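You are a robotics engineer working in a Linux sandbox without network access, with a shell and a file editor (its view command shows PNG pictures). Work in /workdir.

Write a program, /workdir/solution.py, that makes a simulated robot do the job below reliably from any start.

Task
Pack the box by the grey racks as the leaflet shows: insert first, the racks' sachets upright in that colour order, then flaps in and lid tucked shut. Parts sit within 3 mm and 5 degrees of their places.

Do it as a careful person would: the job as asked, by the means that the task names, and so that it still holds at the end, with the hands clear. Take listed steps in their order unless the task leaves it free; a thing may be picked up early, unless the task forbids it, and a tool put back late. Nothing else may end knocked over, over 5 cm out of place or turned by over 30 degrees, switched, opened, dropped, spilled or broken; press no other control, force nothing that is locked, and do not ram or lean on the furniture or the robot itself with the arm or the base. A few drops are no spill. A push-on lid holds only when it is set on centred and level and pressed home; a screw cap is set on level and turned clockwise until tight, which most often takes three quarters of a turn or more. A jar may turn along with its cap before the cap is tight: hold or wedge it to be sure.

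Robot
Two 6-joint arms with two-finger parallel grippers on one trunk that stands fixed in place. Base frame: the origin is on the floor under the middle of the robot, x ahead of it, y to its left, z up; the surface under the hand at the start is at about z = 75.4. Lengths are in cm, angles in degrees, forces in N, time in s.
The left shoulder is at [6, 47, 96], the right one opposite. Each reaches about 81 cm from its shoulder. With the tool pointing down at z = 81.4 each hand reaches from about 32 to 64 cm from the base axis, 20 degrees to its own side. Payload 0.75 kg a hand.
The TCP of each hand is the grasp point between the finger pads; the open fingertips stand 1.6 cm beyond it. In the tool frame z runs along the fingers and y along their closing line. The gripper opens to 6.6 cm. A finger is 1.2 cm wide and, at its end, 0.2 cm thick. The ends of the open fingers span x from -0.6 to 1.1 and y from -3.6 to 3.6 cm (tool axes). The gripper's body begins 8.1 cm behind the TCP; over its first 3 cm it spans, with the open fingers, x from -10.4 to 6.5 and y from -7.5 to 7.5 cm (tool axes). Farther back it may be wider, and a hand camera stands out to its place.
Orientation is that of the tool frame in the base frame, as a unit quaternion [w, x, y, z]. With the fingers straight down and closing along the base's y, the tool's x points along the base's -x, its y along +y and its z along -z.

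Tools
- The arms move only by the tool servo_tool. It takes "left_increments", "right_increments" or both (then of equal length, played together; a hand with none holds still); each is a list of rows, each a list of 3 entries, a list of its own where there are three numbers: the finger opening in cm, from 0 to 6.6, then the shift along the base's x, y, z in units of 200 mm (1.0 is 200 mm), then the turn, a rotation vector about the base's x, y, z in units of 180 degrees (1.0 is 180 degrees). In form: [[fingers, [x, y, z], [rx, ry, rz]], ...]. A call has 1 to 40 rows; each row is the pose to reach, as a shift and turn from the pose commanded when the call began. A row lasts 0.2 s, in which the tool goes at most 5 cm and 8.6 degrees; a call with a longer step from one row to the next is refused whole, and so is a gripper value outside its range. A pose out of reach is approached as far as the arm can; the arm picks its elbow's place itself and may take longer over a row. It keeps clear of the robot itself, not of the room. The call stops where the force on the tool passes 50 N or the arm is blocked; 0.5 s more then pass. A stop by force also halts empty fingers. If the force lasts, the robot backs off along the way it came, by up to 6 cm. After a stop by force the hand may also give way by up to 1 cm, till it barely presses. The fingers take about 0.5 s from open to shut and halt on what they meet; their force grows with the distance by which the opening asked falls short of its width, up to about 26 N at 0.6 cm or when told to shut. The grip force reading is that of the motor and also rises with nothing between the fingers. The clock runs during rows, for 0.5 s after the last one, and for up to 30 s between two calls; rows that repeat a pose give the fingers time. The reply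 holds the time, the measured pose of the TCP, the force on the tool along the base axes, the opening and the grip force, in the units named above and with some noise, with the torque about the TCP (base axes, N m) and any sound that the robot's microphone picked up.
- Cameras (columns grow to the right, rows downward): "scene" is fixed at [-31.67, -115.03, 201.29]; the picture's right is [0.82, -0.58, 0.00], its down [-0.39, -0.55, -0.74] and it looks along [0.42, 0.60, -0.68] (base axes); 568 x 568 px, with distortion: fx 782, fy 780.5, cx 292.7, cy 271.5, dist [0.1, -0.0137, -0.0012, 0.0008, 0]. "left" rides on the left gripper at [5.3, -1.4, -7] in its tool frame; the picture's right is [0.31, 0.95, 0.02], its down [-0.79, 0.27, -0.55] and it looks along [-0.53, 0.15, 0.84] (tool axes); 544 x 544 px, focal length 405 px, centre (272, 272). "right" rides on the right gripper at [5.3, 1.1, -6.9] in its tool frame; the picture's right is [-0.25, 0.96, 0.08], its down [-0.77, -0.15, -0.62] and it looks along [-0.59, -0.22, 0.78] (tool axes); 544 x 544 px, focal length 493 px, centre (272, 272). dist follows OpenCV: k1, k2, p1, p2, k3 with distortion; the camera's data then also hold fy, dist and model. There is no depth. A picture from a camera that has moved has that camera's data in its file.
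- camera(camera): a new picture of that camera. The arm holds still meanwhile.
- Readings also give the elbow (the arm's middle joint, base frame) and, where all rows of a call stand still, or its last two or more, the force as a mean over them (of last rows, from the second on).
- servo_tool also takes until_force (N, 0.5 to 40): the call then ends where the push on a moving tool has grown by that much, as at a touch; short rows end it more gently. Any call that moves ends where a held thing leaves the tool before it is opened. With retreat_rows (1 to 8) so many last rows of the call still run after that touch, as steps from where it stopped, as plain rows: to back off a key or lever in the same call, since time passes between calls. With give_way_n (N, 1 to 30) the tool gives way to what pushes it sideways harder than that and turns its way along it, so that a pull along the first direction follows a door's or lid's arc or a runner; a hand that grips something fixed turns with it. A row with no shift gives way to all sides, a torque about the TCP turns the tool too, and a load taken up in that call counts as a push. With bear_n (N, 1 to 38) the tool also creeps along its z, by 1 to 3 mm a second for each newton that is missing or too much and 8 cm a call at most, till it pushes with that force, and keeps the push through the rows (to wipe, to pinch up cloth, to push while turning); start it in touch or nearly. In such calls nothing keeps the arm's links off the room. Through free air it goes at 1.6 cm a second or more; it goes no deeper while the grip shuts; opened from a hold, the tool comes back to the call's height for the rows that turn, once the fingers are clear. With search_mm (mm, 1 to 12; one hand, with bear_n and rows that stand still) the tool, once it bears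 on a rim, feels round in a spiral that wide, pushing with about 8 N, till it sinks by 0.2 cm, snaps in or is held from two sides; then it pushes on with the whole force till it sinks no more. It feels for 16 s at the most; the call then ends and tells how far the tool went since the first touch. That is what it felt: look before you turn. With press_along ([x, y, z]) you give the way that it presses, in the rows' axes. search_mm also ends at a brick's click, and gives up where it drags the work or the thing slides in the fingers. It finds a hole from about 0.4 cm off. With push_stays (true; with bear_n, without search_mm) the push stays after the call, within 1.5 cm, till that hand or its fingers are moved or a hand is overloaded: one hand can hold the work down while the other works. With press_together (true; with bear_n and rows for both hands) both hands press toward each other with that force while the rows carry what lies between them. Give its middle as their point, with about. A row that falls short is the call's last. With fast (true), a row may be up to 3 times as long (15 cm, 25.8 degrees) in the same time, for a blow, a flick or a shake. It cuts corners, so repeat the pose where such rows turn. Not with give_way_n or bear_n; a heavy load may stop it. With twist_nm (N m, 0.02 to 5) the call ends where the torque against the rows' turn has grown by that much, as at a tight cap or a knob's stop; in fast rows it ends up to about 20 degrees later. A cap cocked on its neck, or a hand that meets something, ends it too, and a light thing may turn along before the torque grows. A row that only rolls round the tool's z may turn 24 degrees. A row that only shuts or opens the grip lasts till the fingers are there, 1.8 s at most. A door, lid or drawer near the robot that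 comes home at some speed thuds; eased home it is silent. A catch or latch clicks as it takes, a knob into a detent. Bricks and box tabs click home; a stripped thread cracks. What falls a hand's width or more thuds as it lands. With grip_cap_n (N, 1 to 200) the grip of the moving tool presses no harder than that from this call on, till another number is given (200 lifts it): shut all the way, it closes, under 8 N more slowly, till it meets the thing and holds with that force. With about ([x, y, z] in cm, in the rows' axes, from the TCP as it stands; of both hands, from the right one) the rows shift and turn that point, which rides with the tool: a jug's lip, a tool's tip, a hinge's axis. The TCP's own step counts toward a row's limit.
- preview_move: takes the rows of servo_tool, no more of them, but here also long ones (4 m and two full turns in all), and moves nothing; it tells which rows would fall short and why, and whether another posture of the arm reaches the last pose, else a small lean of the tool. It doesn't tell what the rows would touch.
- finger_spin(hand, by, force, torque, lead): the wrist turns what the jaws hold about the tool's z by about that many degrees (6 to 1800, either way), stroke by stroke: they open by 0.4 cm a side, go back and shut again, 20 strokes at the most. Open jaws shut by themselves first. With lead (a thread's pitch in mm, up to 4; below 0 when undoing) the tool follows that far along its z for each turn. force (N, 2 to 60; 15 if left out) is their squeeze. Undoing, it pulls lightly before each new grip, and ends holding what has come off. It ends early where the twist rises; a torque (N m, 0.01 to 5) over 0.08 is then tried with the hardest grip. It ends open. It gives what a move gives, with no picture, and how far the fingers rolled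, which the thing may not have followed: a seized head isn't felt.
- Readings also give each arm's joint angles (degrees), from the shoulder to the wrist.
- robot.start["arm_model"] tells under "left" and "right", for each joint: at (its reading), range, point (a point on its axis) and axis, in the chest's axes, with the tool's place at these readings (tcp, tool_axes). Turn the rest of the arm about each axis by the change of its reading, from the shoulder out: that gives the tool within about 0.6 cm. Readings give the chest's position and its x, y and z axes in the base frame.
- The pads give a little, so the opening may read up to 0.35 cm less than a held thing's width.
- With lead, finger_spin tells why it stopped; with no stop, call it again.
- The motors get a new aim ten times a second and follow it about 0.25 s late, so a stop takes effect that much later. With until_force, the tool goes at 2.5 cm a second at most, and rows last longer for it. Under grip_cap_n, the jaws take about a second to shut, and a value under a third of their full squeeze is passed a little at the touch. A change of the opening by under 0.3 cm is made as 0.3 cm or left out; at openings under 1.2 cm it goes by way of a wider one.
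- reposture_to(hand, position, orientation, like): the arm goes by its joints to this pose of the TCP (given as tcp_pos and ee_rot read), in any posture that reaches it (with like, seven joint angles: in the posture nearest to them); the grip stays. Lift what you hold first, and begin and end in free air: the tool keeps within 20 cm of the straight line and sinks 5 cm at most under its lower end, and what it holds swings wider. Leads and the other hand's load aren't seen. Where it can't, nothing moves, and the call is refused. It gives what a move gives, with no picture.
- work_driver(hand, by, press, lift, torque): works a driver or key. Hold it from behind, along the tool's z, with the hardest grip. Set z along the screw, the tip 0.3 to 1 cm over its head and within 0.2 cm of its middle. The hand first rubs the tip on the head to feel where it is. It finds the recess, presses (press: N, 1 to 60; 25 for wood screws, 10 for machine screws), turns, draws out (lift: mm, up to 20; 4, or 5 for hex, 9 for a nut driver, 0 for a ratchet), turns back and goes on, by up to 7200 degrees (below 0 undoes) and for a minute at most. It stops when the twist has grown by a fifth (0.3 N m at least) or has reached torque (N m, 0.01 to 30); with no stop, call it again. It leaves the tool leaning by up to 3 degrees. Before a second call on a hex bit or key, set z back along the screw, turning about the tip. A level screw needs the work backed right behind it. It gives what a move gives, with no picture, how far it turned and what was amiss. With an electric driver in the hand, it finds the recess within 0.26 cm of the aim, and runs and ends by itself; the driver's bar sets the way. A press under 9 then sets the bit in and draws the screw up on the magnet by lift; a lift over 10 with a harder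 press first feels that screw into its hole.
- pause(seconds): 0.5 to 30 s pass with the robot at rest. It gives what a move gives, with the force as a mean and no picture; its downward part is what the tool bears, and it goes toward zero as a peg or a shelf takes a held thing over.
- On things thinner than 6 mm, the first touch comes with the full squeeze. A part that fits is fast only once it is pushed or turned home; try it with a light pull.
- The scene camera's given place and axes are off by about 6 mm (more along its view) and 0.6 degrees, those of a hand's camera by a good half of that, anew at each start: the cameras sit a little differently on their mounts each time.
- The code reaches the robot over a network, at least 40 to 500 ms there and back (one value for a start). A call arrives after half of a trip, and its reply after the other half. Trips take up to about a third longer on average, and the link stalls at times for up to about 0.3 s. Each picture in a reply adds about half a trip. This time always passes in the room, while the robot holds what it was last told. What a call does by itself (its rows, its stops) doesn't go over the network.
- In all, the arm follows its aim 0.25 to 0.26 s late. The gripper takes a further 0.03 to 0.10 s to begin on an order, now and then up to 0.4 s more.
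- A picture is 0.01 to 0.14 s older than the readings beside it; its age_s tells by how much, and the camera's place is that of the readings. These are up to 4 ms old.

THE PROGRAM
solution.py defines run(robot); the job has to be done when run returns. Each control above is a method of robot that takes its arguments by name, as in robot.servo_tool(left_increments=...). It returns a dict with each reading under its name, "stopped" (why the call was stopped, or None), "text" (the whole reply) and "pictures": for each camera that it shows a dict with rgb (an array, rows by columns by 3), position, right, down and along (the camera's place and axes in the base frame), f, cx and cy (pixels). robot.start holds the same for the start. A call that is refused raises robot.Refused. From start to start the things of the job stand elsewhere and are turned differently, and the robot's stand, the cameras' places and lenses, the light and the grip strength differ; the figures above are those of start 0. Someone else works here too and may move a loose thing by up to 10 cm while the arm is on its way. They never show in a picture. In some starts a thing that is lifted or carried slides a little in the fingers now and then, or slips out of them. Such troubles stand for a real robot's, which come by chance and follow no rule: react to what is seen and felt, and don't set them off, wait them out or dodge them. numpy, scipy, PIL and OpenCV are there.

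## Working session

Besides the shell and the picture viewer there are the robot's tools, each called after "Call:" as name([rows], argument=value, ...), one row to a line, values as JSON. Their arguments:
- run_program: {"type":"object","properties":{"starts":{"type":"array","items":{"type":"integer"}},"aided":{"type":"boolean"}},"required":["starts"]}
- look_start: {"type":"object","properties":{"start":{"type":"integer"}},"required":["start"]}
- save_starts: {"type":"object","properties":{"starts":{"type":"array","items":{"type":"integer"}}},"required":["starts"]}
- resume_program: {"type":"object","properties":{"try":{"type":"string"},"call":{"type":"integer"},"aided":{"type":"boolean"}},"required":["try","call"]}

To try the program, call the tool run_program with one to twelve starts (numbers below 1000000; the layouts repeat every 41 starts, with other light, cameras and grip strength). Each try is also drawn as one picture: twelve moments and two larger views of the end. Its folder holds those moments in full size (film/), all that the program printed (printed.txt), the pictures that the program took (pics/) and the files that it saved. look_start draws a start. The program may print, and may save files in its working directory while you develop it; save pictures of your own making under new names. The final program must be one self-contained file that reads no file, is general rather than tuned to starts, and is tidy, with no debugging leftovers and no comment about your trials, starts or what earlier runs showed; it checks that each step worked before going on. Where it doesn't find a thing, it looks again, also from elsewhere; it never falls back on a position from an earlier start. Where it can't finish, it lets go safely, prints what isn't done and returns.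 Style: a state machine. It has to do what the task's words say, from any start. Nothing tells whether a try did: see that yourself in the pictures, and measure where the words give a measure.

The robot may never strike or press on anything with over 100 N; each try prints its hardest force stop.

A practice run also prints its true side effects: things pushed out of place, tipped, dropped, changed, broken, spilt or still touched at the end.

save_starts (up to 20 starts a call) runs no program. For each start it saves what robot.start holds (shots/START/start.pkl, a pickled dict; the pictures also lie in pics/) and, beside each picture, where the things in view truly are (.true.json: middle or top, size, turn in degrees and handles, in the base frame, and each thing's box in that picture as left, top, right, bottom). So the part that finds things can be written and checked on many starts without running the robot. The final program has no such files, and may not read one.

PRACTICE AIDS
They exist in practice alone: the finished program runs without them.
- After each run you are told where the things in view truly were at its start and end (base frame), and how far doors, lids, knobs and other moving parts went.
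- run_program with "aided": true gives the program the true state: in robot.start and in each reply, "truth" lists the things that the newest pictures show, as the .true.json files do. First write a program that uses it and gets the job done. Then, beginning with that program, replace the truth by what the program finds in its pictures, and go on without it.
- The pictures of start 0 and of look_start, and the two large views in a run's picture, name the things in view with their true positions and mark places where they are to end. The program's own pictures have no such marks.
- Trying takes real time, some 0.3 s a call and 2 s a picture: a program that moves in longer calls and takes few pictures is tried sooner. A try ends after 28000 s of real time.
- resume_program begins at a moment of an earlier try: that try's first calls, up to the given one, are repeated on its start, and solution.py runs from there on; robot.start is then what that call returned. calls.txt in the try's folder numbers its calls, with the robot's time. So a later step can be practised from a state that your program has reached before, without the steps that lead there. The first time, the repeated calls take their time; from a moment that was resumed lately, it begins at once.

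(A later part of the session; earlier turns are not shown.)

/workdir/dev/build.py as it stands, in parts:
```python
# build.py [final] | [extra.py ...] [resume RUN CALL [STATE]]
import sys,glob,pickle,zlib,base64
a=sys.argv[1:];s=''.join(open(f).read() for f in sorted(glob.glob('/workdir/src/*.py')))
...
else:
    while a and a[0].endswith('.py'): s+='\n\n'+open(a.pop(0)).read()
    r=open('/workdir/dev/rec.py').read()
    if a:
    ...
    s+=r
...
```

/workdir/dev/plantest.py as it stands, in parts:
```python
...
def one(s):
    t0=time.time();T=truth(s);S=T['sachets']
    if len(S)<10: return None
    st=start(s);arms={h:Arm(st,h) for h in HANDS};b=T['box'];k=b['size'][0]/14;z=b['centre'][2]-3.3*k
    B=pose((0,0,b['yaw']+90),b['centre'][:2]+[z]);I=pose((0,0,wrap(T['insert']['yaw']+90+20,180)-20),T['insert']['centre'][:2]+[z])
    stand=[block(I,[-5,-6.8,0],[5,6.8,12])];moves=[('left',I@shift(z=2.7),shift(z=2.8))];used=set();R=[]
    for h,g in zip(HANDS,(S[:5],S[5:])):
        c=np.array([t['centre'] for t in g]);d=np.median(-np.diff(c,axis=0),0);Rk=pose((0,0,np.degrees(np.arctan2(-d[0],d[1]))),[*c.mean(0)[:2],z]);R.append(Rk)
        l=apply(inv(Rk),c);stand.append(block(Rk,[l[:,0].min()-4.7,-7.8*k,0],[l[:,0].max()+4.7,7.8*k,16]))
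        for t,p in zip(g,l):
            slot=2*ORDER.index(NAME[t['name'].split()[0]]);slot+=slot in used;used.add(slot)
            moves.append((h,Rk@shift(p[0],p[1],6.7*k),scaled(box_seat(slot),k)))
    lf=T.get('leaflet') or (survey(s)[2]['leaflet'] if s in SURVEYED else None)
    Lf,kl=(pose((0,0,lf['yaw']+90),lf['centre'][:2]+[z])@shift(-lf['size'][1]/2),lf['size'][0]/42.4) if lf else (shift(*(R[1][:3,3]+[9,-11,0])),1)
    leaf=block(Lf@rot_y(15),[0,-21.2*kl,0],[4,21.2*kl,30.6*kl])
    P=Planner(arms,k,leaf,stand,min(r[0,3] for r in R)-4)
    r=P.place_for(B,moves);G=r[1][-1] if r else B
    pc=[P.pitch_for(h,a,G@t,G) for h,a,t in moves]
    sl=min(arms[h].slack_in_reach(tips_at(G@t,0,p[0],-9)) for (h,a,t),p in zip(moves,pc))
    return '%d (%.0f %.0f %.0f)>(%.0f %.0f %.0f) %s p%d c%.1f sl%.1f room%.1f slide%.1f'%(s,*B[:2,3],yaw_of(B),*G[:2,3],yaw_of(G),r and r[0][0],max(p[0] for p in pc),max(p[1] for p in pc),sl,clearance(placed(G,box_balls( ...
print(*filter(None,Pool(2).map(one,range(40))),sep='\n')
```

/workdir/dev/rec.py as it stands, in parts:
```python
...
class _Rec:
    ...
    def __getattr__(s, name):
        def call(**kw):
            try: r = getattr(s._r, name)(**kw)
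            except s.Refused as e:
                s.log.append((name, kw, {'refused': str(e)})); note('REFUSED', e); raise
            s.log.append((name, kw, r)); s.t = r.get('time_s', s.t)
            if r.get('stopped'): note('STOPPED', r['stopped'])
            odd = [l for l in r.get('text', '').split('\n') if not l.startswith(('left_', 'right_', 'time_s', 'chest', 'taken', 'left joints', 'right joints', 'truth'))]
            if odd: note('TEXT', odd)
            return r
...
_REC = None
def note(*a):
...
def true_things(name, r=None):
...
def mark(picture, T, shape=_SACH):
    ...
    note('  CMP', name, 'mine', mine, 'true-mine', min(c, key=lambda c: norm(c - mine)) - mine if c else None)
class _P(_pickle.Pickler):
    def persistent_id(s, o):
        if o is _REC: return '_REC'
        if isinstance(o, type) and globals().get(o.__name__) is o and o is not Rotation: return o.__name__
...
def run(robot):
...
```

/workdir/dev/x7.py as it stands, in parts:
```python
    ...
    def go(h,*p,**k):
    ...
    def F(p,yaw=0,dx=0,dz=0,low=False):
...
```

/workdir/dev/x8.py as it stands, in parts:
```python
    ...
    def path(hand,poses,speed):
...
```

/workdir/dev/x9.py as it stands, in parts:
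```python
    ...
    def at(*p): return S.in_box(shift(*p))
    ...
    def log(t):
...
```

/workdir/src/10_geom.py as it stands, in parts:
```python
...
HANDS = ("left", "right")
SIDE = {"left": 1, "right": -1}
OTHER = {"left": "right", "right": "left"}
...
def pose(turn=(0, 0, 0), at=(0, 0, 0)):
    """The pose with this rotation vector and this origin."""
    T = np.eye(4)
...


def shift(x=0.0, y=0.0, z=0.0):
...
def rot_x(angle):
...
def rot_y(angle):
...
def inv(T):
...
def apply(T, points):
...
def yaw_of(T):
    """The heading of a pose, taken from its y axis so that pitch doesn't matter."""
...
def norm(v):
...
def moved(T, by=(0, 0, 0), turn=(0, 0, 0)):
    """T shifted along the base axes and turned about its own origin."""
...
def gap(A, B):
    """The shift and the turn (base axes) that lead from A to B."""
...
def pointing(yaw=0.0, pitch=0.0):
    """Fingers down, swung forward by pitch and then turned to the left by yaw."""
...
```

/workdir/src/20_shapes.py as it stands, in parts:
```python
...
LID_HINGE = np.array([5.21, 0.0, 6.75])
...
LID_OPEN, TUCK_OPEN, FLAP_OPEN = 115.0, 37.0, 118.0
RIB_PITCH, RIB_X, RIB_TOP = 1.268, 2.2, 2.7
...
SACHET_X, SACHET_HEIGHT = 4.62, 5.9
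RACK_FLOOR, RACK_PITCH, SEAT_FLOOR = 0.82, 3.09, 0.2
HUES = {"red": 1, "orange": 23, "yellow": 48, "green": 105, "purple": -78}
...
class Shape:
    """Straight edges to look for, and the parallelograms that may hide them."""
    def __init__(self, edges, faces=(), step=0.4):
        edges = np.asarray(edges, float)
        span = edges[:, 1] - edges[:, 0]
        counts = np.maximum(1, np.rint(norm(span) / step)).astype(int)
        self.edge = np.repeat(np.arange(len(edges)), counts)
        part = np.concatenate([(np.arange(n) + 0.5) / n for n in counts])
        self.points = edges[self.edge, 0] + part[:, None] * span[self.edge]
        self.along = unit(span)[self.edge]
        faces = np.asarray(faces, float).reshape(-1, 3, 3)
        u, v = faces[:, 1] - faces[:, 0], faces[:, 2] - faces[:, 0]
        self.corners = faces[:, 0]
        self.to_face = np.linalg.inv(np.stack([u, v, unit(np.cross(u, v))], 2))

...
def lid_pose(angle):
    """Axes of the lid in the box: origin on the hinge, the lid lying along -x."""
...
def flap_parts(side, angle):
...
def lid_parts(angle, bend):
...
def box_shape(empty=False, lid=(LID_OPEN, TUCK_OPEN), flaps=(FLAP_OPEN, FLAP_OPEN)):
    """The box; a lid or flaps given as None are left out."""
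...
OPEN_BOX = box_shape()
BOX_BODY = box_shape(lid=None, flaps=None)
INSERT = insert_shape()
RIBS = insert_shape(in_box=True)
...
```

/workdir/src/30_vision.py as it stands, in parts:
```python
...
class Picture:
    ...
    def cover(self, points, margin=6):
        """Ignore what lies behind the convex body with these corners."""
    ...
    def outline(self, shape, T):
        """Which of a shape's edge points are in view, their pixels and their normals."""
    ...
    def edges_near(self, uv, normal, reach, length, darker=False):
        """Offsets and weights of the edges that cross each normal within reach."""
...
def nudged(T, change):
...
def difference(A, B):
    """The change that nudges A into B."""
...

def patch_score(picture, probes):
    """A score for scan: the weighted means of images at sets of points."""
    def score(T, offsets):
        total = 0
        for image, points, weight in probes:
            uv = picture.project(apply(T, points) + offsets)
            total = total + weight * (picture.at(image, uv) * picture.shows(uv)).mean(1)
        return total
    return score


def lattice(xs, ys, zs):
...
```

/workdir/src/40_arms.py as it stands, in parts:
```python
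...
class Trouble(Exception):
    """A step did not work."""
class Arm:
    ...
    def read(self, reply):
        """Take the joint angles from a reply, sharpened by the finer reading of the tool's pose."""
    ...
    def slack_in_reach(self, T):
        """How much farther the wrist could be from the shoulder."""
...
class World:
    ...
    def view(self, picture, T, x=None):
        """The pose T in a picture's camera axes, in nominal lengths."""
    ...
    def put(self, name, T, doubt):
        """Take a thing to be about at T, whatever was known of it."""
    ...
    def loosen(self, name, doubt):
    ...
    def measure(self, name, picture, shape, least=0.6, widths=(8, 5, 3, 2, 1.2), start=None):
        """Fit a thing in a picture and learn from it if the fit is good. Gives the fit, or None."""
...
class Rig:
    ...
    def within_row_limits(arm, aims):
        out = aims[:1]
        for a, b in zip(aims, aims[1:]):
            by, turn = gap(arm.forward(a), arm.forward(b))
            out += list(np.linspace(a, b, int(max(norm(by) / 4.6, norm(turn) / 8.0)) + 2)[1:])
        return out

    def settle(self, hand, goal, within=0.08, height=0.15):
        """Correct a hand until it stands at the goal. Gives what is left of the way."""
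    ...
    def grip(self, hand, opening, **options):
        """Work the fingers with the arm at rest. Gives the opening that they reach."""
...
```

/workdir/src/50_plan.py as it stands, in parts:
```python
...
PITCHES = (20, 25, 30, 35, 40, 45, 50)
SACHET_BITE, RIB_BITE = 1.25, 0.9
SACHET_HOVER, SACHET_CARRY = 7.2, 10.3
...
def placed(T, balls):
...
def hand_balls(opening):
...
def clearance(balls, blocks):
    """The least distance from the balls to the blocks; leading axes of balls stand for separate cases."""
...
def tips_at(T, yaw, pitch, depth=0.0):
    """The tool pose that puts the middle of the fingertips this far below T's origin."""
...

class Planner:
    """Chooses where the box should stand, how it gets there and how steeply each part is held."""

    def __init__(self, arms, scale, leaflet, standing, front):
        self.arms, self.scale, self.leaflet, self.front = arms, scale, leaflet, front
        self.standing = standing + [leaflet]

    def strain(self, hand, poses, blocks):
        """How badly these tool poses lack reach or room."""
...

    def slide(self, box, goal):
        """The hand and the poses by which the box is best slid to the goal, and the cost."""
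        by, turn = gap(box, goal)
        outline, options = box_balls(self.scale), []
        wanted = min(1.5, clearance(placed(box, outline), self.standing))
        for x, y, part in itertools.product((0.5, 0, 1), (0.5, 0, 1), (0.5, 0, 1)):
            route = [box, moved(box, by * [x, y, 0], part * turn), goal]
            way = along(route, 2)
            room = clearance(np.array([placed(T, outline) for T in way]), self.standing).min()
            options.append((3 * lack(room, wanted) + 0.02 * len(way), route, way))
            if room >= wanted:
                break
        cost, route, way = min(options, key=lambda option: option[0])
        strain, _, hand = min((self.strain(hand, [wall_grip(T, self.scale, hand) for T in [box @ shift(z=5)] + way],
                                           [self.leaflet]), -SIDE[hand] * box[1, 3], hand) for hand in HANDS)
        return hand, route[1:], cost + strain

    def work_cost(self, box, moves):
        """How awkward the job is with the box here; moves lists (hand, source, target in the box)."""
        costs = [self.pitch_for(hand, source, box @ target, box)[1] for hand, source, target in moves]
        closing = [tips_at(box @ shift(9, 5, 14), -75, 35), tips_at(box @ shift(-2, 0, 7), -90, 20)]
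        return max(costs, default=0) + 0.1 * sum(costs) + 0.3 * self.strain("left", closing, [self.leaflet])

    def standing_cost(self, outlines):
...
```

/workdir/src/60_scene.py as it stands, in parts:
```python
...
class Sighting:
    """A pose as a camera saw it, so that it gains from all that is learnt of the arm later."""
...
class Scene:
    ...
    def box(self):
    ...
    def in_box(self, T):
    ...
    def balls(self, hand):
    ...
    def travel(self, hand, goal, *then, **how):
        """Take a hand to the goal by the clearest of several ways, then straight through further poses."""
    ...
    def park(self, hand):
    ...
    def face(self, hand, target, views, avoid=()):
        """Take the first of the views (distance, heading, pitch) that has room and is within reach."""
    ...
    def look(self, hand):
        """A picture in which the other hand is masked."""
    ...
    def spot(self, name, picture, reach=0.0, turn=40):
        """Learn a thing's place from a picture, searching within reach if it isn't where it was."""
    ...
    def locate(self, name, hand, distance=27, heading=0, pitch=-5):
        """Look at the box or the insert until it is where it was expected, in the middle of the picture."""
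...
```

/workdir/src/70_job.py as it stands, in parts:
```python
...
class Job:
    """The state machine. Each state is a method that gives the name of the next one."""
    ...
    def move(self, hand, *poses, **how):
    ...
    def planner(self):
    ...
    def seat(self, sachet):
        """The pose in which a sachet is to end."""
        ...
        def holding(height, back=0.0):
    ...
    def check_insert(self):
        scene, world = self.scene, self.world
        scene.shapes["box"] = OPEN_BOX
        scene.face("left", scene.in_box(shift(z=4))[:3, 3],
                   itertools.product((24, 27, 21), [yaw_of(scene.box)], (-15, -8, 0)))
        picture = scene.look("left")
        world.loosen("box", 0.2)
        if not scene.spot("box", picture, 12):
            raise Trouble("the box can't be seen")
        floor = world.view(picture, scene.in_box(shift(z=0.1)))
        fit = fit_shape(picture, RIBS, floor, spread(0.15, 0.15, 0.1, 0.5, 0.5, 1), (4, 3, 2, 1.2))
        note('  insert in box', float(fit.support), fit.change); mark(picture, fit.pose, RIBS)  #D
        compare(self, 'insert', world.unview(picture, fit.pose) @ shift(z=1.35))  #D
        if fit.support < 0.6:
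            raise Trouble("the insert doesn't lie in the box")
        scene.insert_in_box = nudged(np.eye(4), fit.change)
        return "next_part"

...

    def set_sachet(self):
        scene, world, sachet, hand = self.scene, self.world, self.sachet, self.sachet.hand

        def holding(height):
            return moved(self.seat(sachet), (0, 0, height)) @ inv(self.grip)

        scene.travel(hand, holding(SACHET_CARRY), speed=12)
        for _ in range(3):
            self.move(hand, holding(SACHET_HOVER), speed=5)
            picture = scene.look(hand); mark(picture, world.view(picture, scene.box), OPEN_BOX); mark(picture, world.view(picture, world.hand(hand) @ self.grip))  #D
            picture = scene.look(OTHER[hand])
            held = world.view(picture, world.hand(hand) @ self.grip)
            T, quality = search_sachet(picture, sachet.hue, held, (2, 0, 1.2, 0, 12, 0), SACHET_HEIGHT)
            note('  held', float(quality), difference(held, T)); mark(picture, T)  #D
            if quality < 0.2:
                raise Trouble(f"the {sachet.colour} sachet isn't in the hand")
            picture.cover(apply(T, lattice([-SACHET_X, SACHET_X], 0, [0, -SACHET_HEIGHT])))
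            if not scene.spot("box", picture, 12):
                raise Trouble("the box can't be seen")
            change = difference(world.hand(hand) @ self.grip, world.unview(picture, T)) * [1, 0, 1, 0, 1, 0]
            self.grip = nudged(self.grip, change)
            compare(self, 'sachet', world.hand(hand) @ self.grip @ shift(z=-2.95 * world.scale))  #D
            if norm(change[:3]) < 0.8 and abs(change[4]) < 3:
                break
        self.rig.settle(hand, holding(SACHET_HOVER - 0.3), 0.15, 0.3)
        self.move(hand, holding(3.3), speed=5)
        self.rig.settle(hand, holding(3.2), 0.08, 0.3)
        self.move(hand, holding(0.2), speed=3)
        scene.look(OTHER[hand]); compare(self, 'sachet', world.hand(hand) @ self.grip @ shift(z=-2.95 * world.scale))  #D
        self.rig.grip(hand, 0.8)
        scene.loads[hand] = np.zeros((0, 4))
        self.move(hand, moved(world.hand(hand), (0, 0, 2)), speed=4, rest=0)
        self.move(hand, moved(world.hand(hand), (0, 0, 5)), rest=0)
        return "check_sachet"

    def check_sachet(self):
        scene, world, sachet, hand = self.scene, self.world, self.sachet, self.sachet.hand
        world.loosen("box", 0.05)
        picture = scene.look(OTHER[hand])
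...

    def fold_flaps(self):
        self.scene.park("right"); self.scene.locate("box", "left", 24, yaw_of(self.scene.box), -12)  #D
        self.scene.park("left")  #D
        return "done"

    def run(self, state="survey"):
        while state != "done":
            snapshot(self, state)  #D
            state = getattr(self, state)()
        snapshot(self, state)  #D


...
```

View /workdir/out/m.png

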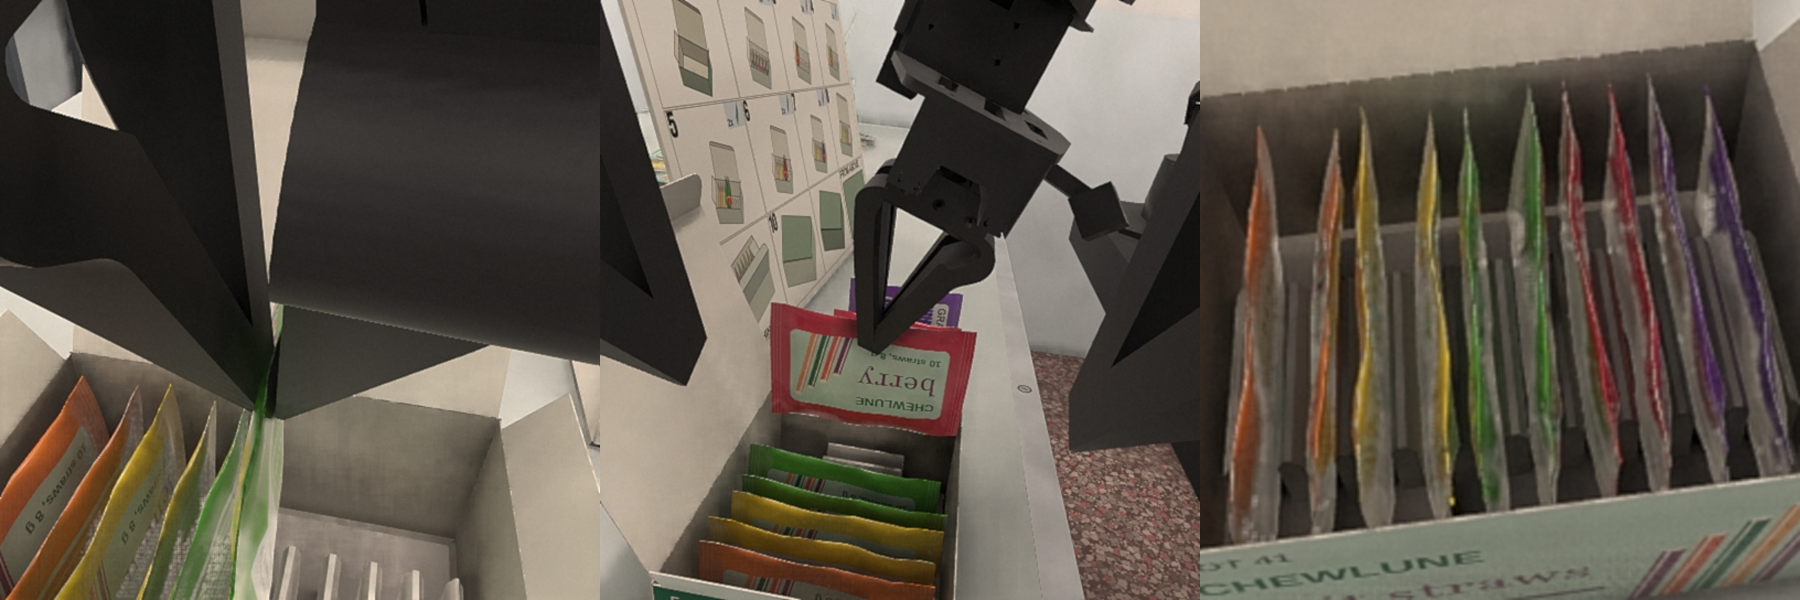

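```bash
cd /workdir && python3 - <<'EOF'
s=open('dev/plantest.py').read()
a=s.index("    return '%d (%.0f")
s2=s[:a]+'''    at=lambda *p:G@shift(*np.array(p)*k)
    def st(h,p,lean,pitch,f,tip=(.76,1.6)): return at(*p)@rot_y(-lean)@pointing(-SIDE[h]*90,pitch)@shift(-tip[0],-SIDE[h]*f,-tip[1])
    hk=lambda l,p:st('left',apply(lid_pose(127),[-7,6.9,0]),l,p,3.3,(0,-1))
    Ls=[hk(0,45),hk(20,45),hk(30,55),st('left',(-1.4,5.8,6.6),27,20,-3.3),at(7.3,1,5.2)@pointing(-75,45)@shift(-.27,0,-1.6),at(7.3,4.5,5.2)@pointing(-75,55)@shift(-.27,0,-1.6)]
    Rs=[st('right',(-7.2,-1.5,7.9),9,25,-2.25),st('right',(-7.2,2,7.9),9,25,-2.25),at(-3,-10,7.9)@rot_x(25)@pointing(-15,35)@shift(-.76,0,-1.6)]
    return '%d (%.0f %.0f %.0f) p%d L%s R%s room%s'%(s,*G[:2,3],yaw_of(G),max(p[0] for p in pc),[round(arms['left'].slack_in_reach(T)) for T in Ls],[round(arms['right'].slack_in_reach(T)) for T in Rs],[round(float(clearance(placed(T,hand_balls(4)),[leaf]))) for T in Rs[::2]+Ls[4:5]])
print(*filter(None,Pool(2).map(one,range(40))),sep='\\n')
'''
open('dev/plantest2.py','w').write(s2)
EOF
python3 dev/plantest2.py
```

```text
0 (36 0 -5) p25 L[14, 17, 19, 19, 13, 17] R[17, 14, 24] room[14, 13, 15]
1 (40 -1 -0) p25 L[12, 15, 17, 16, 11, 15] R[16, 13, 24] room[15, 15, 14]
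2 (37 -2 -10) p25 L[10, 14, 15, 17, 10, 13] R[18, 14, 25] room[12, 12, 7]
3 (41 10 45) p35 L[29, 30, 32, 21, 25, 31] R[3, 3, 10] room[7, 1, 20]
4 (48 2 5) p50 L[8, 12, 14, 13, 8, 12] R[8, 6, 16] room[12, 11, 13]
5 (40 5 20) p35 L[21, 24, 26, 20, 19, 24] R[10, 8, 18] room[8, 6, 10]
6 (40 0 -0) p40 L[12, 16, 18, 17, 12, 16] R[15, 12, 23] room[17, 17, 12]
7 (37 0 -0) p25 L[14, 18, 20, 19, 14, 18] R[16, 13, 24] room[12, 11, 12]
8 (42 -1 -5) p25 L[8, 12, 14, 15, 8, 12] R[14, 11, 22] room[9, 8, 13]
9 (36 3 10) p25 L[21, 24, 26, 21, 19, 24] R[14, 12, 22] room[15, 14, 12]
10 (40 -4 -15) p35 L[4, 9, 10, 13, 5, 8] R[17, 14, 24] room[13, 13, 9]
11 (40 0 -0) p30 L[12, 16, 18, 17, 12, 16] R[15, 12, 23] room[16, 16, 14]
12 (44 11 35) p45 L[25, 27, 29, 21, 22, 28] R[1, 0, 9] room[9, 5, 15]
13 (45 8 25) p45 L[20, 23, 25, 19, 18, 23] R[4, 3, 12] room[7, 4, 11]
14 (34 -3 -10) p30 L[12, 16, 17, 17, 12, 15] R[20, 17, 26] room[14, 14, 10]
15 (41 -8 -10) p50 L[3, 7, 9, 9, 3, 7] R[20, 17, 28] room[17, 17, 11]
16 (43 5 15) p40 L[17, 21, 23, 19, 16, 21] R[9, 7, 17] room[11, 10, 10]
18 (44 0 -0) p40 L[9, 13, 15, 14, 9, 12] R[12, 10, 20] room[13, 13, 14]
19 (43 3 10) p40 L[15, 18, 20, 18, 14, 18] R[11, 8, 19] room[10, 9, 11]
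20 (36 1 -0) p25 L[16, 20, 22, 20, 16, 20] R[16, 13, 23] room[10, 10, 11]
21 (41 -2 -5) p35 L[9, 12, 14, 15, 8, 12] R[16, 13, 23] room[14, 14, 13]
22 (40 2 10) p30 L[17, 20, 22, 19, 15, 20] R[13, 11, 22] room[10, 9, 11]
23 (38 0 -5) p30 L[12, 16, 18, 18, 12, 16] R[16, 13, 23] room[21, 20, 19]
25 (37 0 -0) p25 L[15, 18, 20, 18, 14, 18] R[16, 13, 24] room[13, 13, 10]
26 (42 -2 -10) p35 L[6, 10, 11, 14, 6, 9] R[15, 12, 22] room[18, 18, 14]
28 (33 3 5) p25 L[21, 25, 27, 23, 20, 25] R[16, 13, 23] room[11, 11, 10]
29 (38 2 10) p25 L[18, 21, 24, 20, 17, 22] R[14, 12, 23] room[11, 8, 12]
30 (43 -3 -10) p30 L[4, 8, 10, 12, 5, 8] R[15, 12, 23] room[14, 14, 9]
31 (35 2 5) p25 L[19, 22, 24, 22, 18, 22] R[16, 13, 24] room[11, 10, 11]
32 (40 0 -0) p30 L[12, 16, 18, 17, 12, 16] R[15, 12, 23] room[21, 21, 14]
33 (42 6 25) p35 L[22, 24, 26, 19, 19, 25] R[8, 6, 16] room[7, 4, 11]
34 (43 -1 -0) p40 L[9, 13, 15, 14, 9, 13] R[14, 11, 22] room[6, 5, 12]
35 (40 -4 -15) p35 L[4, 9, 10, 13, 5, 8] R[17, 14, 24] room[13, 13, 10]
36 (45 -1 -0) p45 L[7, 11, 13, 13, 7, 11] R[13, 10, 21] room[18, 18, 12]
37 (38 -4 -15) p30 L[6, 10, 12, 14, 7, 10] R[18, 15, 25] room[13, 13, 10]
38 (41 6 20) p30 L[21, 24, 26, 21, 19, 24] R[9, 7, 17] room[6, 3, 11]
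39 (40 10 40) p35 L[29, 31, 33, 22, 25, 31] R[5, 4, 12] room[4, -1, 11]
```

```bash
cd /workdir && python3 - <<'EOF'
import re
def sub(f,a,b,n=1):
    s=open('src/'+f).read();assert s.count(a)>=1,(f,a);open('src/'+f,'w').write(s.replace(a,b) if n==0 else s.replace(a,b,n))
sub('20_shapes.py','0.82, 3.09, 0.2','0.82, 3.09, 0.35')
sub('20_shapes.py','''        edges = np.asarray(edges, float)
        span''','''        self.edges = edges = np.asarray(edges, float)
        span''')
sub('20_shapes.py','''        faces = np.asarray(faces, float).reshape(-1, 3, 3)
''','''        self.faces = faces = np.asarray(faces, float).reshape(-1, 3, 3)
''')
sub('20_shapes.py','''BOX_BODY = box_shape(lid=None, flaps=None)
''','''BOX_AND_LID = box_shape(flaps=None)
BOX_BODY = box_shape(lid=None, flaps=None)
''')
sub('30_vision.py','''def patch_score(''','''def edge_support(picture, shape, T, width=2.0):
    """The share of a shape's visible outline that lies on edges, as it stands."""
    _, uv, normal = picture.outline(shape, T)
    if len(uv) < 8:
        return 0.0
    offset, weight = picture.edges_near(uv, normal, int(3 * width), 6)
    total = (weight * np.exp(-0.5 * (offset / width) ** 2)).max(1)
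    return np.mean(total / (total + 0.5))


def patch_score(''')
sub('50_plan.py','SACHET_BITE, RIB_BITE = 1.25, 0.9','SACHET_BITE, RIB_BITE, TUCK_OPENING = 1.15, 0.9, 4.0')
sub('50_plan.py','''class Planner:''','''class Closing:
    """The tool poses for closing a box. Places are nominal and in the box's axes."""

    FLAP_HANDS = {"left": (-1, pointing(-30, 20)), "right": (-3, rot_x(25) @ pointing(-15, 35))}

    def __init__(self, box, scale):
        self.box, self.scale = box, scale

    def touch(self, place, turn, point):
        """The tool pose with this turn that puts a point of the tool at the place."""
        return self.box @ shift(*self.scale * np.array(place)) @ turn @ inv(shift(*point))

    def flap(self, hand, y, z):
        """Shut fingertips by the flap on the hand's own side."""
        x, turn = self.FLAP_HANDS[hand]
        return self.touch((x, SIDE[hand] * y, z), turn, (0.76, 0, 1.6))

    def flap_sweep(self, hand):
        return [self.flap(hand, y, z) for y, z in ((9.8, 7.9), (7.2, 8.1), (6.3, 7.8), (5.8, 7.2), (5.7, 6.7))]

    def hook(self, angle, radius=7.0, y=6.9):
        """The open left hand, its far finger behind the side edge of the lid at this angle."""
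        return self.touch(apply(lid_pose(angle), [-radius, y, 0]), pointing(-90, 45), (0, 3.3, -1))

    def straddle(self, hand, place, opening, lean, pitch):
        """One finger behind the other, the near one at the place, the hand leaning toward the robot."""
        turn = rot_y(-lean) @ pointing(-90 * SIDE[hand], pitch)
        return self.touch(place, turn, (0.76, -SIDE[hand] * opening / 2, 1.6))

    def drawing(self, opening, lean, z=6.7, y=5.8):
        """The left hand's near finger on its flap and the far one behind the lid."""
        return self.straddle("left", (-1.4, y, z), opening, lean, 20)

    def over_lid(self, y, z):
        return self.touch((-1.5, -y, z), self.FLAP_HANDS["right"][1], (0.27, 0, 1.6))

    def shoehorn(self, x, z, lean):
        """The right hand's near finger in front of the tuck flap and the far one on the lid."""
        return self.straddle("right", (x, -1.2, z), TUCK_OPENING * self.scale, lean, 25)

    def backstop(self, x, z=5.0, y=0.8):
        """The left hand's shut fingers behind the box."""
        return self.touch((x, y, z), pointing(-75 - np.clip(yaw_of(self.box), 0, 15), 45), (0.27, 0, 1.6))

    def extremes(self):
        return {"left": [self.hook(127), self.backstop(7.5, 9)],
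                "right": [self.flap("right", 10, 11), self.shoehorn(-7.3, 14, 12), self.shoehorn(-4, 7, 0)]}


class Planner:''')
sub('50_plan.py','''        closing = [tips_at(box @ shift(9, 5, 14), -75, 35), tips_at(box @ shift(-2, 0, 7), -90, 20)]
        return max(costs, default=0) + 0.1 * sum(costs) + 0.3 * self.strain("left", closing, [self.leaflet])
''','''        closing = sum(self.strain(hand, poses, [self.leaflet]) for hand, poses in Closing(box, self.scale).extremes().items())
        return max(costs, default=0) + 0.1 * sum(costs) + 0.5 * closing
''')
sub('70_job.py','''        scene.insert_in_box = nudged(np.eye(4), fit.change)
''','''        scene.insert_in_box = nudged(np.eye(4), fit.change * [1, 1, 0, 0, 0, 1])
''')
s=open('src/70_job.py').read()
a=s.index("        self.rig.settle(hand, holding(SACHET_HOVER - 0.3)");b=s.index("        scene.loads[hand] = np.zeros((0, 4))\n        self.move(hand, moved(world.hand(hand), (0, 0, 2)), speed=4")
s=s[:a]+'''        self.rig.settle(hand, holding(SACHET_HOVER - 0.3), 0.15, 0.3)
        self.sight_slot(sachet)
        self.move(hand, holding(3.2), speed=5)
        self.sight_slot(sachet); trace(self, 'above')  #D
        self.rig.settle(hand, holding(3.1), 0.08, 0.3)
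        trace(self, 'settled')  #D
        drop = 0.1 + 1.3 * norm(world.hand(hand)[:2, 2])
        self.move(hand, holding(drop + 0.1), speed=3)
        trace(self, 'low')  #D
        self.rig.settle(hand, holding(drop), 0.08, 0.2)
        trace(self, 'settled')  #D
        self.rig.grip(hand, 0.7)
        trace(self, 'open')  #D
'''+s[b:]
s=s.replace('''            picture = scene.look(hand); mark(picture, world.view(picture, scene.box), OPEN_BOX); mark(picture, world.view(picture, world.hand(hand) @ self.grip))  #D
''','')
s=s.replace('''    def set_sachet(self):''','''    def sight_slot(self, sachet):
        """Let the hand that holds a sachet see the box and the free ribs for itself."""
        scene, world = self.scene, self.world
        picture = scene.look(sachet.hand)
        body = lattice([-SACHET_X, SACHET_X], [-0.4, 0.4], [0, -SACHET_HEIGHT])
        for T in [world.hand(sachet.hand) @ self.grip] + [self.seat(other) for other in scene.sachets if other.packed]:
            picture.cover(apply(world.view(picture, T), body))
        ribs = scene.insert_in_box @ shift(z=0.1)
        shape = Shape([*OPEN_BOX.edges, *apply(ribs, INSERT.edges)], [*OPEN_BOX.faces, *apply(ribs, INSERT.faces)])
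        world.measure("box", picture, shape, 0.5, (10, 7, 5, 3, 2))

    def set_sachet(self):''')
a=s.index("    def fold_flaps(self):");b=s.index("    def run(self, state")
s=s[:a]+'''    def push(self, hand, *poses, speed=2.5, **how):
        """Move in touch with the box, going on where the robot takes a card that springs away for a lost load."""
        for _ in range(4):
            if not self.rig.go(hand, *poses, speed=speed, touching=True, **how):
                tell(self, hand)  #D
                return
            here = self.world.hand(hand)
            poses = poses[np.argmin([norm(gap(here, T)[0]) for T in poses]):]
        raise Trouble(f"the {hand} hand can't get on")

    def fold_flaps(self):
        scene = self.scene
        for hand in HANDS:
            scene.park(OTHER[hand])
            closing = Closing(scene.locate("box", hand, 24, yaw_of(scene.box), -12), self.world.scale)
            sachets(self)  #D
            sweep = closing.flap_sweep(hand)
            scene.travel(hand, closing.flap(hand, 10, 11), sweep[0], opening=0)
            scene.shapes["box"] = BOX_AND_LID
            self.push(hand, *sweep[1:])
            self.push(hand, closing.flap(hand, 5.7, 9), closing.flap(hand, 8, 13), speed=6)
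        return "check_flaps"

    def check_flaps(self):
        scene = self.scene
        scene.park("right")
        scene.locate("box", "left", 26, yaw_of(scene.box), 0)
        picture = scene.look("left")
        angles = np.arange(10, 130, 3)
        for side in (1, -1):
            support = [edge_support(picture, Shape(flap_parts(side, angle)[0], step=0.2), self.world.view(picture, scene.box))
                       for angle in angles]
            note('  flap', angles[np.argmax(support)], np.array(support[::2]))  #D
        return "lower_lid"

    def lower_lid(self):
        """Draw the lid forward while both flaps are held in, then crease its hinge."""
        scene, closing = self.scene, Closing(self.scene.box, self.world.scale)
        scene.travel("left", moved(closing.hook(127, y=12), (0, 0, 3)), opening=6.6)
        scene.travel("right", closing.flap("right", 7.5, 11), opening=0)
        self.push("right", *closing.flap_sweep("right")[1:])
        scene.shapes["box"] = BOX_BODY
        self.push("left", closing.hook(127), closing.hook(100), closing.hook(82, 6.5), closing.drawing(6.6, 27, 8.6), speed=6)
        self.push("left", closing.drawing(6.6, 27))
        for opening, lean in ((5.8, 33), (5.0, 36)):
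            self.push("left", closing.drawing(opening, lean), opening=opening)
        self.push("right", closing.flap("right", 5.7, 7.5), closing.flap("right", 10, 8.5), closing.over_lid(11, 14), speed=6)
        self.push("left", closing.drawing(4, 35), opening=4)
        self.push("right", closing.over_lid(5, 14), closing.over_lid(5, 12.3), speed=6)
        self.push("left", closing.drawing(4, 35, 7.3), closing.drawing(4, 35, 8, 10), speed=4)
        self.push("left", closing.straddle("left", (-2, 14, 13), 4, 0, 45), speed=16)
        self.push("right", closing.over_lid(5, 7.7), speed=4)
        self.push("right", closing.over_lid(5, 14), speed=6)
        scene.lid = 30
        return "check_lid"

    def check_lid(self):
        scene, world = self.scene, self.world
        views = [(distance, yaw_of(scene.box) + heading, 15) for heading in (30, 15, 0) for distance in (24, 27, 30)]
        scene.face("right", scene.in_box(shift(-2, 0, 5))[:3, 3], views)
        picture = scene.look("right")
        world.loosen("box", 0.4)
        scene.spot("box", picture, 12)
        angles = np.arange(0, 50)
        support = [edge_support(picture, Shape(lid_parts(angle, TUCK_OPEN)[0][:3]), world.view(picture, scene.box))
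                   for angle in angles]
        note('  lid', angles[np.argmax(support)], np.array(support[:36]))  #D
        sachets(self)  #D
        return "tuck_lid" if scene.lid else "done"

    def tuck_lid(self):
        """Bend the tuck flap against a backstop, lead it inside the front wall and press the lid home."""
        scene, closing = self.scene, Closing(self.scene.box, self.world.scale)
        scene.travel("right", closing.shoehorn(-7.3, 14, 12), opening=TUCK_OPENING * self.world.scale)
        self.push("right", closing.shoehorn(-7.3, 7.9, 12), speed=5)
        scene.travel("left", closing.backstop(7.5, 9, 6), closing.backstop(7.5), opening=0)
        self.rig.settle("left", closing.backstop(7), 0.2, 0.3)
        self.push("left", closing.backstop(6.1))
        for stage in ((-6.3, 7.85, 12), (-5.5, 7.75, 17), (-4.7, 7.55, 20), (-4.6, 6.0, 26), (-4.6, 5.7, 19), (-4.6, 5.7, 12),
                      (-4.8, 6.0, 7), (-5.2, 7.1, -2)):
            self.push("right", closing.shoehorn(*stage), speed=3)
        self.push("right", closing.shoehorn(-5, 8.5, 0))
        self.push("left", closing.backstop(7.5), closing.backstop(7.5, 10, 10), speed=6)
        self.push("right", closing.shoehorn(-4, 8.5, 4), closing.shoehorn(-4, 6.5, 4))
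        self.push("right", closing.shoehorn(-4, 5.5, 4))  #D
        self.push("right", closing.shoehorn(-4, 4.5, 4))
        self.push("right", closing.shoehorn(-4, 12, 4), speed=6)
        scene.lid = 0
        return "check_lid"

'''+s[b:]
open('src/70_job.py','w').write(s)
r=open('dev/rec.py').read()
r=r.replace("class _P(_pickle","""def _last(name):
    return next((t for _, _, r in _REC.log[::-1] if r.get('truth') for t in true_things(name, r)), None)
def _true_box():
    b = _last('variety box')
    if b: k = b['size'][0] / 14; return pose((0, 0, b['yaw'] + 90), b['centre']) @ shift(z=-3.3 * k), k, b
def _true_sachets():
    B, k, b = _true_box(); out = {}; iy = apply(inv(B), _last('insert')['centre'])[1]
    for t in true_things('sachet'):
        c = apply(inv(B), t['corners']); m = apply(inv(B), t['centre']); i = int(round(4.5 - m[1] / RIB_PITCH / k))
        if 0 <= i < 10 and abs(m[0]) < 2 and m[2] >= out.get(i, [0] * 3)[2]:
            out[i] = m[0], m[1] - iy - (4.5 - i) * RIB_PITCH * k, m[2], np.degrees(np.arctan(np.linalg.lstsq(np.c_[c[:, [2, 0]], np.ones(4)], c[:, 1], rcond=None)[0][0]))
    return out
def sachets(job):
    if _true_box(): note('  SACHETS', ' '.join('%d(%.2f %.2f %.0f)' % (i, s[0], s[1], s[3]) for i, s in sorted(_true_sachets().items())), 'ins', apply(inv(_true_box()[0]), _last('insert')['centre']))
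def trace(job, tag):
    if not _true_box(): return
    b = _true_box()[2]; s = job.sachet; T = _true_sachets()
    note('  TRACE', tag, 'ctl', difference(job.seat(s), job.world.hand(s.hand) @ job.grip)[:4], 'true', np.array(T.get(s.slot, ())), 'prev', np.array(T.get(s.slot - 1, [0] * 4))[[1, 3]], b['centre'], b['yaw'], b['tilt'])
def tell(job, hand):
    if not _true_box(): return
    B, k, b = _true_box(); w = job.rig.arms[hand].width / 2; now = lambda n: (_last(n) or {}).get('now')
    note('  TELL', hand[0], apply(inv(B) @ job.world.hand(hand), [.76, -SIDE[hand] * w, 1.6]) / k, 'lid', now('lid'), 'b', 100 - now('tuck flap'), 'flaps', now('left dust flap'), now('right dust flap'), b['centre'], b['yaw'], b['tilt'], _REC.log[-1][2].get('heard') or '')
class _P(_pickle""").replace("if odd: note('TEXT', odd)","if odd: note('TEXT', *odd)")
open('dev/rec.py','w').write(r)
EOF
grep "==" runs/012_start25/notes.txt | head -8; python3 dev/build.py
```

```text
[0 0s] == survey
[33 54s] == place_box
[48 86s] == take_insert
[59 103s] == set_insert
[84 134s] == check_insert
[86 136s] == take_sachet 0 left
[99 155s] == set_sachet 0 left
[111 169s] == check_sachet 0 left
```

```bash
cd /workdir && python3 - <<'EOF'
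s=open('dev/plantest.py').read()
a=s.index("    return '%d (%.0f")
s2=s[:a]+'''    class F: start=st;Refused=RuntimeError
    J=Job(F());W=J.world;Sc=J.scene;W.x[:2]=z,k;W.put('box',G,.1);Sc.known.add('box');Sc.leaflet=True;Sc.leaflet_block=lambda:leaf
    Sc.racks=dict(zip(HANDS,R));Sc.where=lambda T,h=0:T;msgs=[];worst={'j5':0,'jump':0,'apart':99,'margin':99,'wx':99};state=['']
    for h,a in J.rig.arms.items():
        a.mount=shift(5.3,-1.3*SIDE[h],-7);a.joints=J.rig.path(h,[shift(27,SIDE[h]*21,106)@pointing(0,-8)],16)[-1]
    globals().update(note=lambda *a:msgs.append(state[0]+str(a[1:])[:14]) if 'TIGHT' in a[0] else 0,tell=lambda *a:0,sachets=lambda *a:0,edge_support=lambda *a:0)
    def gb(routes,speed=16,opening=None,**kw):
        for h,ps in routes.items():
            a=J.rig.arms[h];p=J.rig.path(h,ps,speed)
            if opening is not None: a.width=opening
            if p is None: raise Trouble('reach '+h+str(apply(inv(G),ps[-1][:3,3])))
            for q in p:
                worst['jump']=max(worst['jump'],np.abs(q-a.joints).max());a.joints=q;worst['j5']=max(worst['j5'],abs(q[3]))
                worst['margin']=min(worst['margin'],(q-a.range[:,0]).min(),(a.range[:,1]-q).min());worst['wx']=min(worst['wx'],abs(q[4]))
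                u,v=(placed(W.hand(g),Sc.balls(g)) for g in HANDS);d=float((norm(u[:,None,:3]-v[:,:3])-u[:,None,3]-v[:,3]).min())
                if d<worst['apart']: worst['apart']=d;state[1:]=[state[0]]
    J.rig.go_both=gb;Sc.look=lambda h:Sighting(h,J.rig.arms[h].joints,None);Sc.spot=lambda *a:True
    try:
        for state[0] in 'fold_flaps check_flaps lower_lid check_lid tuck_lid check_lid'.split(): getattr(J,state[0])()
    except Trouble as e: msgs.append(state[0]+' '+str(e))
    if s==0: print(arms['left'].range.T)
    return '%d (%.0f %.0f %.0f) %s %s %s'%(s,*G[:2,3],yaw_of(G),' '.join('%s %.0f'%i for i in worst.items()),state[1][:3],msgs or '')
print(*filter(None,Pool(2).map(one,range(40))),sep='\\n')
'''
open('dev/dry.py','w').write(s2)
EOF
time python3 dev/dry.py
```

```text
[[-175. -104.    2. -175. -105. -175.]
 [ 175.   70.  178.  175.  126.  175.]]
0 (36 0 -5) j5 69 jump 46 apart -0 margin 29 wx 9 low 
1 (40 -1 -0) j5 63 jump 37 apart -0 margin 25 wx 12 low 
2 (37 -2 -10) j5 60 jump 46 apart -0 margin 24 wx 10 low 
3 (36 9 35) j5 153 jump 59 apart 0 margin 15 wx 2 low 
4 (48 2 5) j5 58 jump 31 apart -0 margin 17 wx 13 low ["tuck_lid('left', 3.038"]
5 (40 5 20) j5 82 jump 50 apart -1 margin 21 wx 7 low ["tuck_lid('left', 3.057"]
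6 (40 0 -0) j5 62 jump 35 apart 0 margin 27 wx 13 low 
7 (37 0 -0) j5 70 jump 42 apart 0 margin 28 wx 10 low 
8 (43 -3 -11) j5 56 jump 27 apart 0 margin 12 wx 13 low 
9 (36 3 10) j5 84 jump 55 apart -1 margin 30 wx 7 low ["tuck_lid('left', 3.057"]
10 (40 -4 -15) j5 57 jump 29 apart -0 margin 14 wx 11 low 
11 (40 0 -0) j5 65 jump 43 apart -0 margin 26 wx 11 low ["tuck_lid('left', 3.011"]
12 (40 10 20) j5 86 jump 71 apart -0 margin 10 wx 6 low ["tuck_lid('left', 3.038"]
13 (43 7 15) j5 71 jump 53 apart -0 margin 14 wx 8 low ["tuck_lid('left', 3.038"]
14 (34 -3 -10) j5 64 jump 41 apart -0 margin 21 wx 10 low ["tuck_lid('left', 3.020"]
15 (40 -10 -15) j5 63 jump 21 apart -0 margin 5 wx 18 low ["tuck_lid('left', 3.011", 'tuck_lid reach left[7.2  1.7  6.29]']
16 (43 5 15) j5 72 jump 46 apart -1 margin 18 wx 8 low ["tuck_lid('left', 3.048"]
18 (44 0 -0) j5 58 jump 32 apart -1 margin 21 wx 13 low ["tuck_lid('left', 3.057"]
19 (43 3 10) j5 67 jump 44 apart 0 margin 22 wx 10 low 
20 (36 1 -0) j5 77 jump 47 apart -1 margin 27 wx 8 low ["tuck_lid('left', 3.048"]
21 (41 -2 -5) j5 60 jump 39 apart -0 margin 20 wx 11 low ["tuck_lid('left', 3.011"]
22 (40 2 10) j5 69 jump 40 apart 0 margin 26 wx 11 low 
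23 (38 0 -5) j5 67 jump 47 apart -0 margin 25 wx 8 low ["tuck_lid('left', 3.038"]
25 (37 0 -0) j5 70 jump 39 apart -0 margin 28 wx 11 low ["tuck_lid('left', 3.029"]
26 (43 -2 -15) j5 54 jump 20 apart -0 margin 11 wx 11 low 
28 (33 3 5) j5 91 jump 65 apart -0 margin 23 wx 6 low ["tuck_lid('left', 3.038"]
29 (38 2 10) j5 77 jump 46 apart -0 margin 30 wx 8 low 
30 (43 -3 -10) j5 57 jump 31 apart 0 margin 13 wx 12 low 
31 (35 2 5) j5 83 jump 64 apart 0 margin 27 wx 7 low 
32 (40 0 -0) j5 66 jump 45 apart -0 margin 25 wx 10 low 
33 (42 6 25) j5 83 jump 56 apart -0 margin 15 wx 8 low ["tuck_lid('left', 3.020"]
34 (43 -1 -0) j5 58 jump 30 apart -0 margin 22 wx 14 low ["tuck_lid('left', 3.038"]
35 (40 -4 -20) j5 55 jump 16 apart -0 margin 10 wx 11 low 
36 (45 -1 -0) j5 57 jump 32 apart 0 margin 17 wx 13 low 
37 (38 -4 -15) j5 58 jump 36 apart -0 margin 17 wx 9 low ["tuck_lid('left', 3.003"]
38 (41 6 20) j5 80 jump 55 apart 0 margin 18 wx 8 low 
39 (39 10 25) j5 100 jump 87 apart 0 margin 10 wx 3 low 
real	0m45.150s
user	1m24.250s
sys	0m1.408s
```

```bash
cd /workdir && python3 - <<'EOF'
def sub(f,a,b,n=1):
    s=open(f).read();assert s.count(a)>=1,(f,a);open(f,'w').write(s.replace(a,b) if n==0 else s.replace(a,b,n))
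sub('src/50_plan.py','''    def backstop(self, x, z=5.0, y=0.8):
        """The left hand's shut fingers behind the box."""
        return self.touch((x, y, z), pointing(-75 - np.clip(yaw_of(self.box), 0, 15), 45), (0.27, 0, 1.6))
''','''    def backstop(self, yaw, behind, aside=0.0, above=0.0):
        """The left hand's shut fingers, their flank by the lid's hinge."""
        return self.touch(LID_HINGE + (behind, 2 + aside, above), pointing(yaw, 40), (1.1, -0.95, -0.05))
''')
sub('src/50_plan.py','self.backstop(7.5, 9)]','self.backstop(-85, 2)]')
sub('src/50_plan.py','''        return self.touch(apply(lid_pose(angle), [-radius, y, 0]), pointing(-90, 45), (0, 3.3, -1))''',
'''        turn = pointing(-90 - np.clip(yaw_of(self.box) - 5, 0, 20), 42)
        return self.touch(apply(lid_pose(angle), [-radius, y, 0]), turn, (0, 3.3, -1))''')
sub('src/50_plan.py','''    def slide(self, box, goal):''','''    def backstop_yaw(self, box):
        """The more the fingers come from behind, the less the box can wedge them upward."""
        closing, best = Closing(box, self.scale), min(-108, -90 - yaw_of(box))
        return min(np.arange(best, -65, 4), key=lambda yaw: ((yaw - best) / 40) ** 2
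                   + self.strain("left", [closing.backstop(yaw, 4)], [self.leaflet]))

    def slide(self, box, goal):''')
sub('src/70_job.py','''        scene.travel("left", closing.backstop(7.5, 9, 6), closing.backstop(7.5), opening=0)
        self.rig.settle("left", closing.backstop(7), 0.2, 0.3)
        self.push("left", closing.backstop(6.1))
''','''        yaw = self.planner().backstop_yaw(scene.box)
        scene.travel("left", closing.backstop(yaw, 2, 6, 5), opening=0)
        self.move("left", closing.backstop(yaw, 1.5), speed=8)
        self.rig.settle("left", closing.backstop(yaw, 0.7), 0.2, 0.25)
        self.push("left", closing.backstop(yaw, -0.2))
''')
sub('src/70_job.py','closing.backstop(7.5), closing.backstop(7.5, 10, 10)','closing.backstop(yaw, 1.5), closing.backstop(yaw, 2, 10, 5)')
sub('src/40_arms.py','int(max(norm(by) / 4.6, norm(turn) / 8.0))','int(max(norm(by) / 4.6, norm(turn) / 8.0, np.abs(b - a).max() / 15))')
sub('dev/dry.py',"            for q in p:","            if s in SHOW: print(state[0],h,'wx %.0f jump %.0f'%(np.abs(np.array(p)[:,4]).min(),np.abs(np.diff([a.joints]+p,axis=0)).max()),p[-1].round())\n            for q in p:")
sub('dev/dry.py',"ORDER=","SHOW=list(map(int,sys.argv[1:]));ORDER=")
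sub('dev/dry.py',"range(40)","SHOW or range(40)")
EOF
python3 dev/dry.py 25 | awk '$4<25 || $6>20'; python3 dev/dry.py | awk '$6>75 || $12<12 || NF>15'
```

```text
lower_lid left wx 23 jump 13 [ 56.  23. 102. -23.  25. -20.]
lower_lid left wx 22 jump 1 [ 56.  25. 103. -26.  22. -17.]
lower_lid left wx 20 jump 8 [ 59.  25. 107. -49.  20.   5.]
lower_lid left wx 20 jump 6 [ 61.  25. 108. -62.  21.  18.]
lower_lid left wx 21 jump 2 [ 61.  25. 109. -60.  21.  16.]
lower_lid left wx 18 jump 2 [ 57.  18. 117. -63.  18.  17.]
lower_lid left wx 11 jump 39 [  31.   14.  116.   63.   43. -105.]
tuck_lid right wx 23 jump 3 [ 60.  27.  99.  -9.  23. -27.]
tuck_lid right wx 18 jump 9 [ 62.  28. 102. -31.  18.  -7.]
tuck_lid right wx 18 jump 9 [ 60.  29.  99.  -7.  21. -29.]
tuck_lid right wx 23 jump 6 [ 57.  30.  96.   9.  27. -43.]
25 (37 0 -0) j5 63 jump 39 apart -0 margin 20 wx 11 low 
[[-175. -104.    2. -175. -105. -175.]
 [ 175.   70.  178.  175.  126.  175.]]
3 (36 9 35) j5 123 jump 45 apart 0 margin 15 wx 2 low 
5 (40 5 20) j5 80 jump 50 apart -1 margin 21 wx 7 low 
12 (40 10 20) j5 77 jump 71 apart -0 margin 10 wx 6 low 
15 (41 -8 -10) j5 63 jump 24 apart -0 margin 8 wx 15 low 
33 (42 6 25) j5 80 jump 56 apart -0 margin 15 wx 8 low 
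38 (41 6 20) j5 77 jump 55 apart 0 margin 18 wx 8 low 
39 (39 10 25) j5 87 jump 87 apart 0 margin 10 wx 3 low 
```

```bash
cd /workdir && sed -i 's/closing.straddle("left", (-2, 14, 13), 4, 0, 45)/closing.drawing(4, 5, 14, 17)/' src/70_job.py && python3 dev/dry.py | awk '$14<12 || NF>15'; python3 dev/build.py
```

```text
[[-175. -104.    2. -175. -105. -175.]
 [ 175.   70.  178.  175.  126.  175.]]
2 (37 -2 -10) j5 57 jump 37 apart -0 margin 17 wx 10 low 
3 (36 9 35) j5 78 jump 33 apart 0 margin 15 wx 11 low 
23 (38 0 -5) j5 64 jump 45 apart -0 margin 15 wx 11 low 
26 (42 -2 -10) j5 57 jump 25 apart -0 margin 16 wx 10 low 
35 (39 -4 -15) j5 58 jump 20 apart -0 margin 15 wx 10 low 
37 (38 -4 -15) j5 58 jump 23 apart -0 margin 15 wx 9 low 
```

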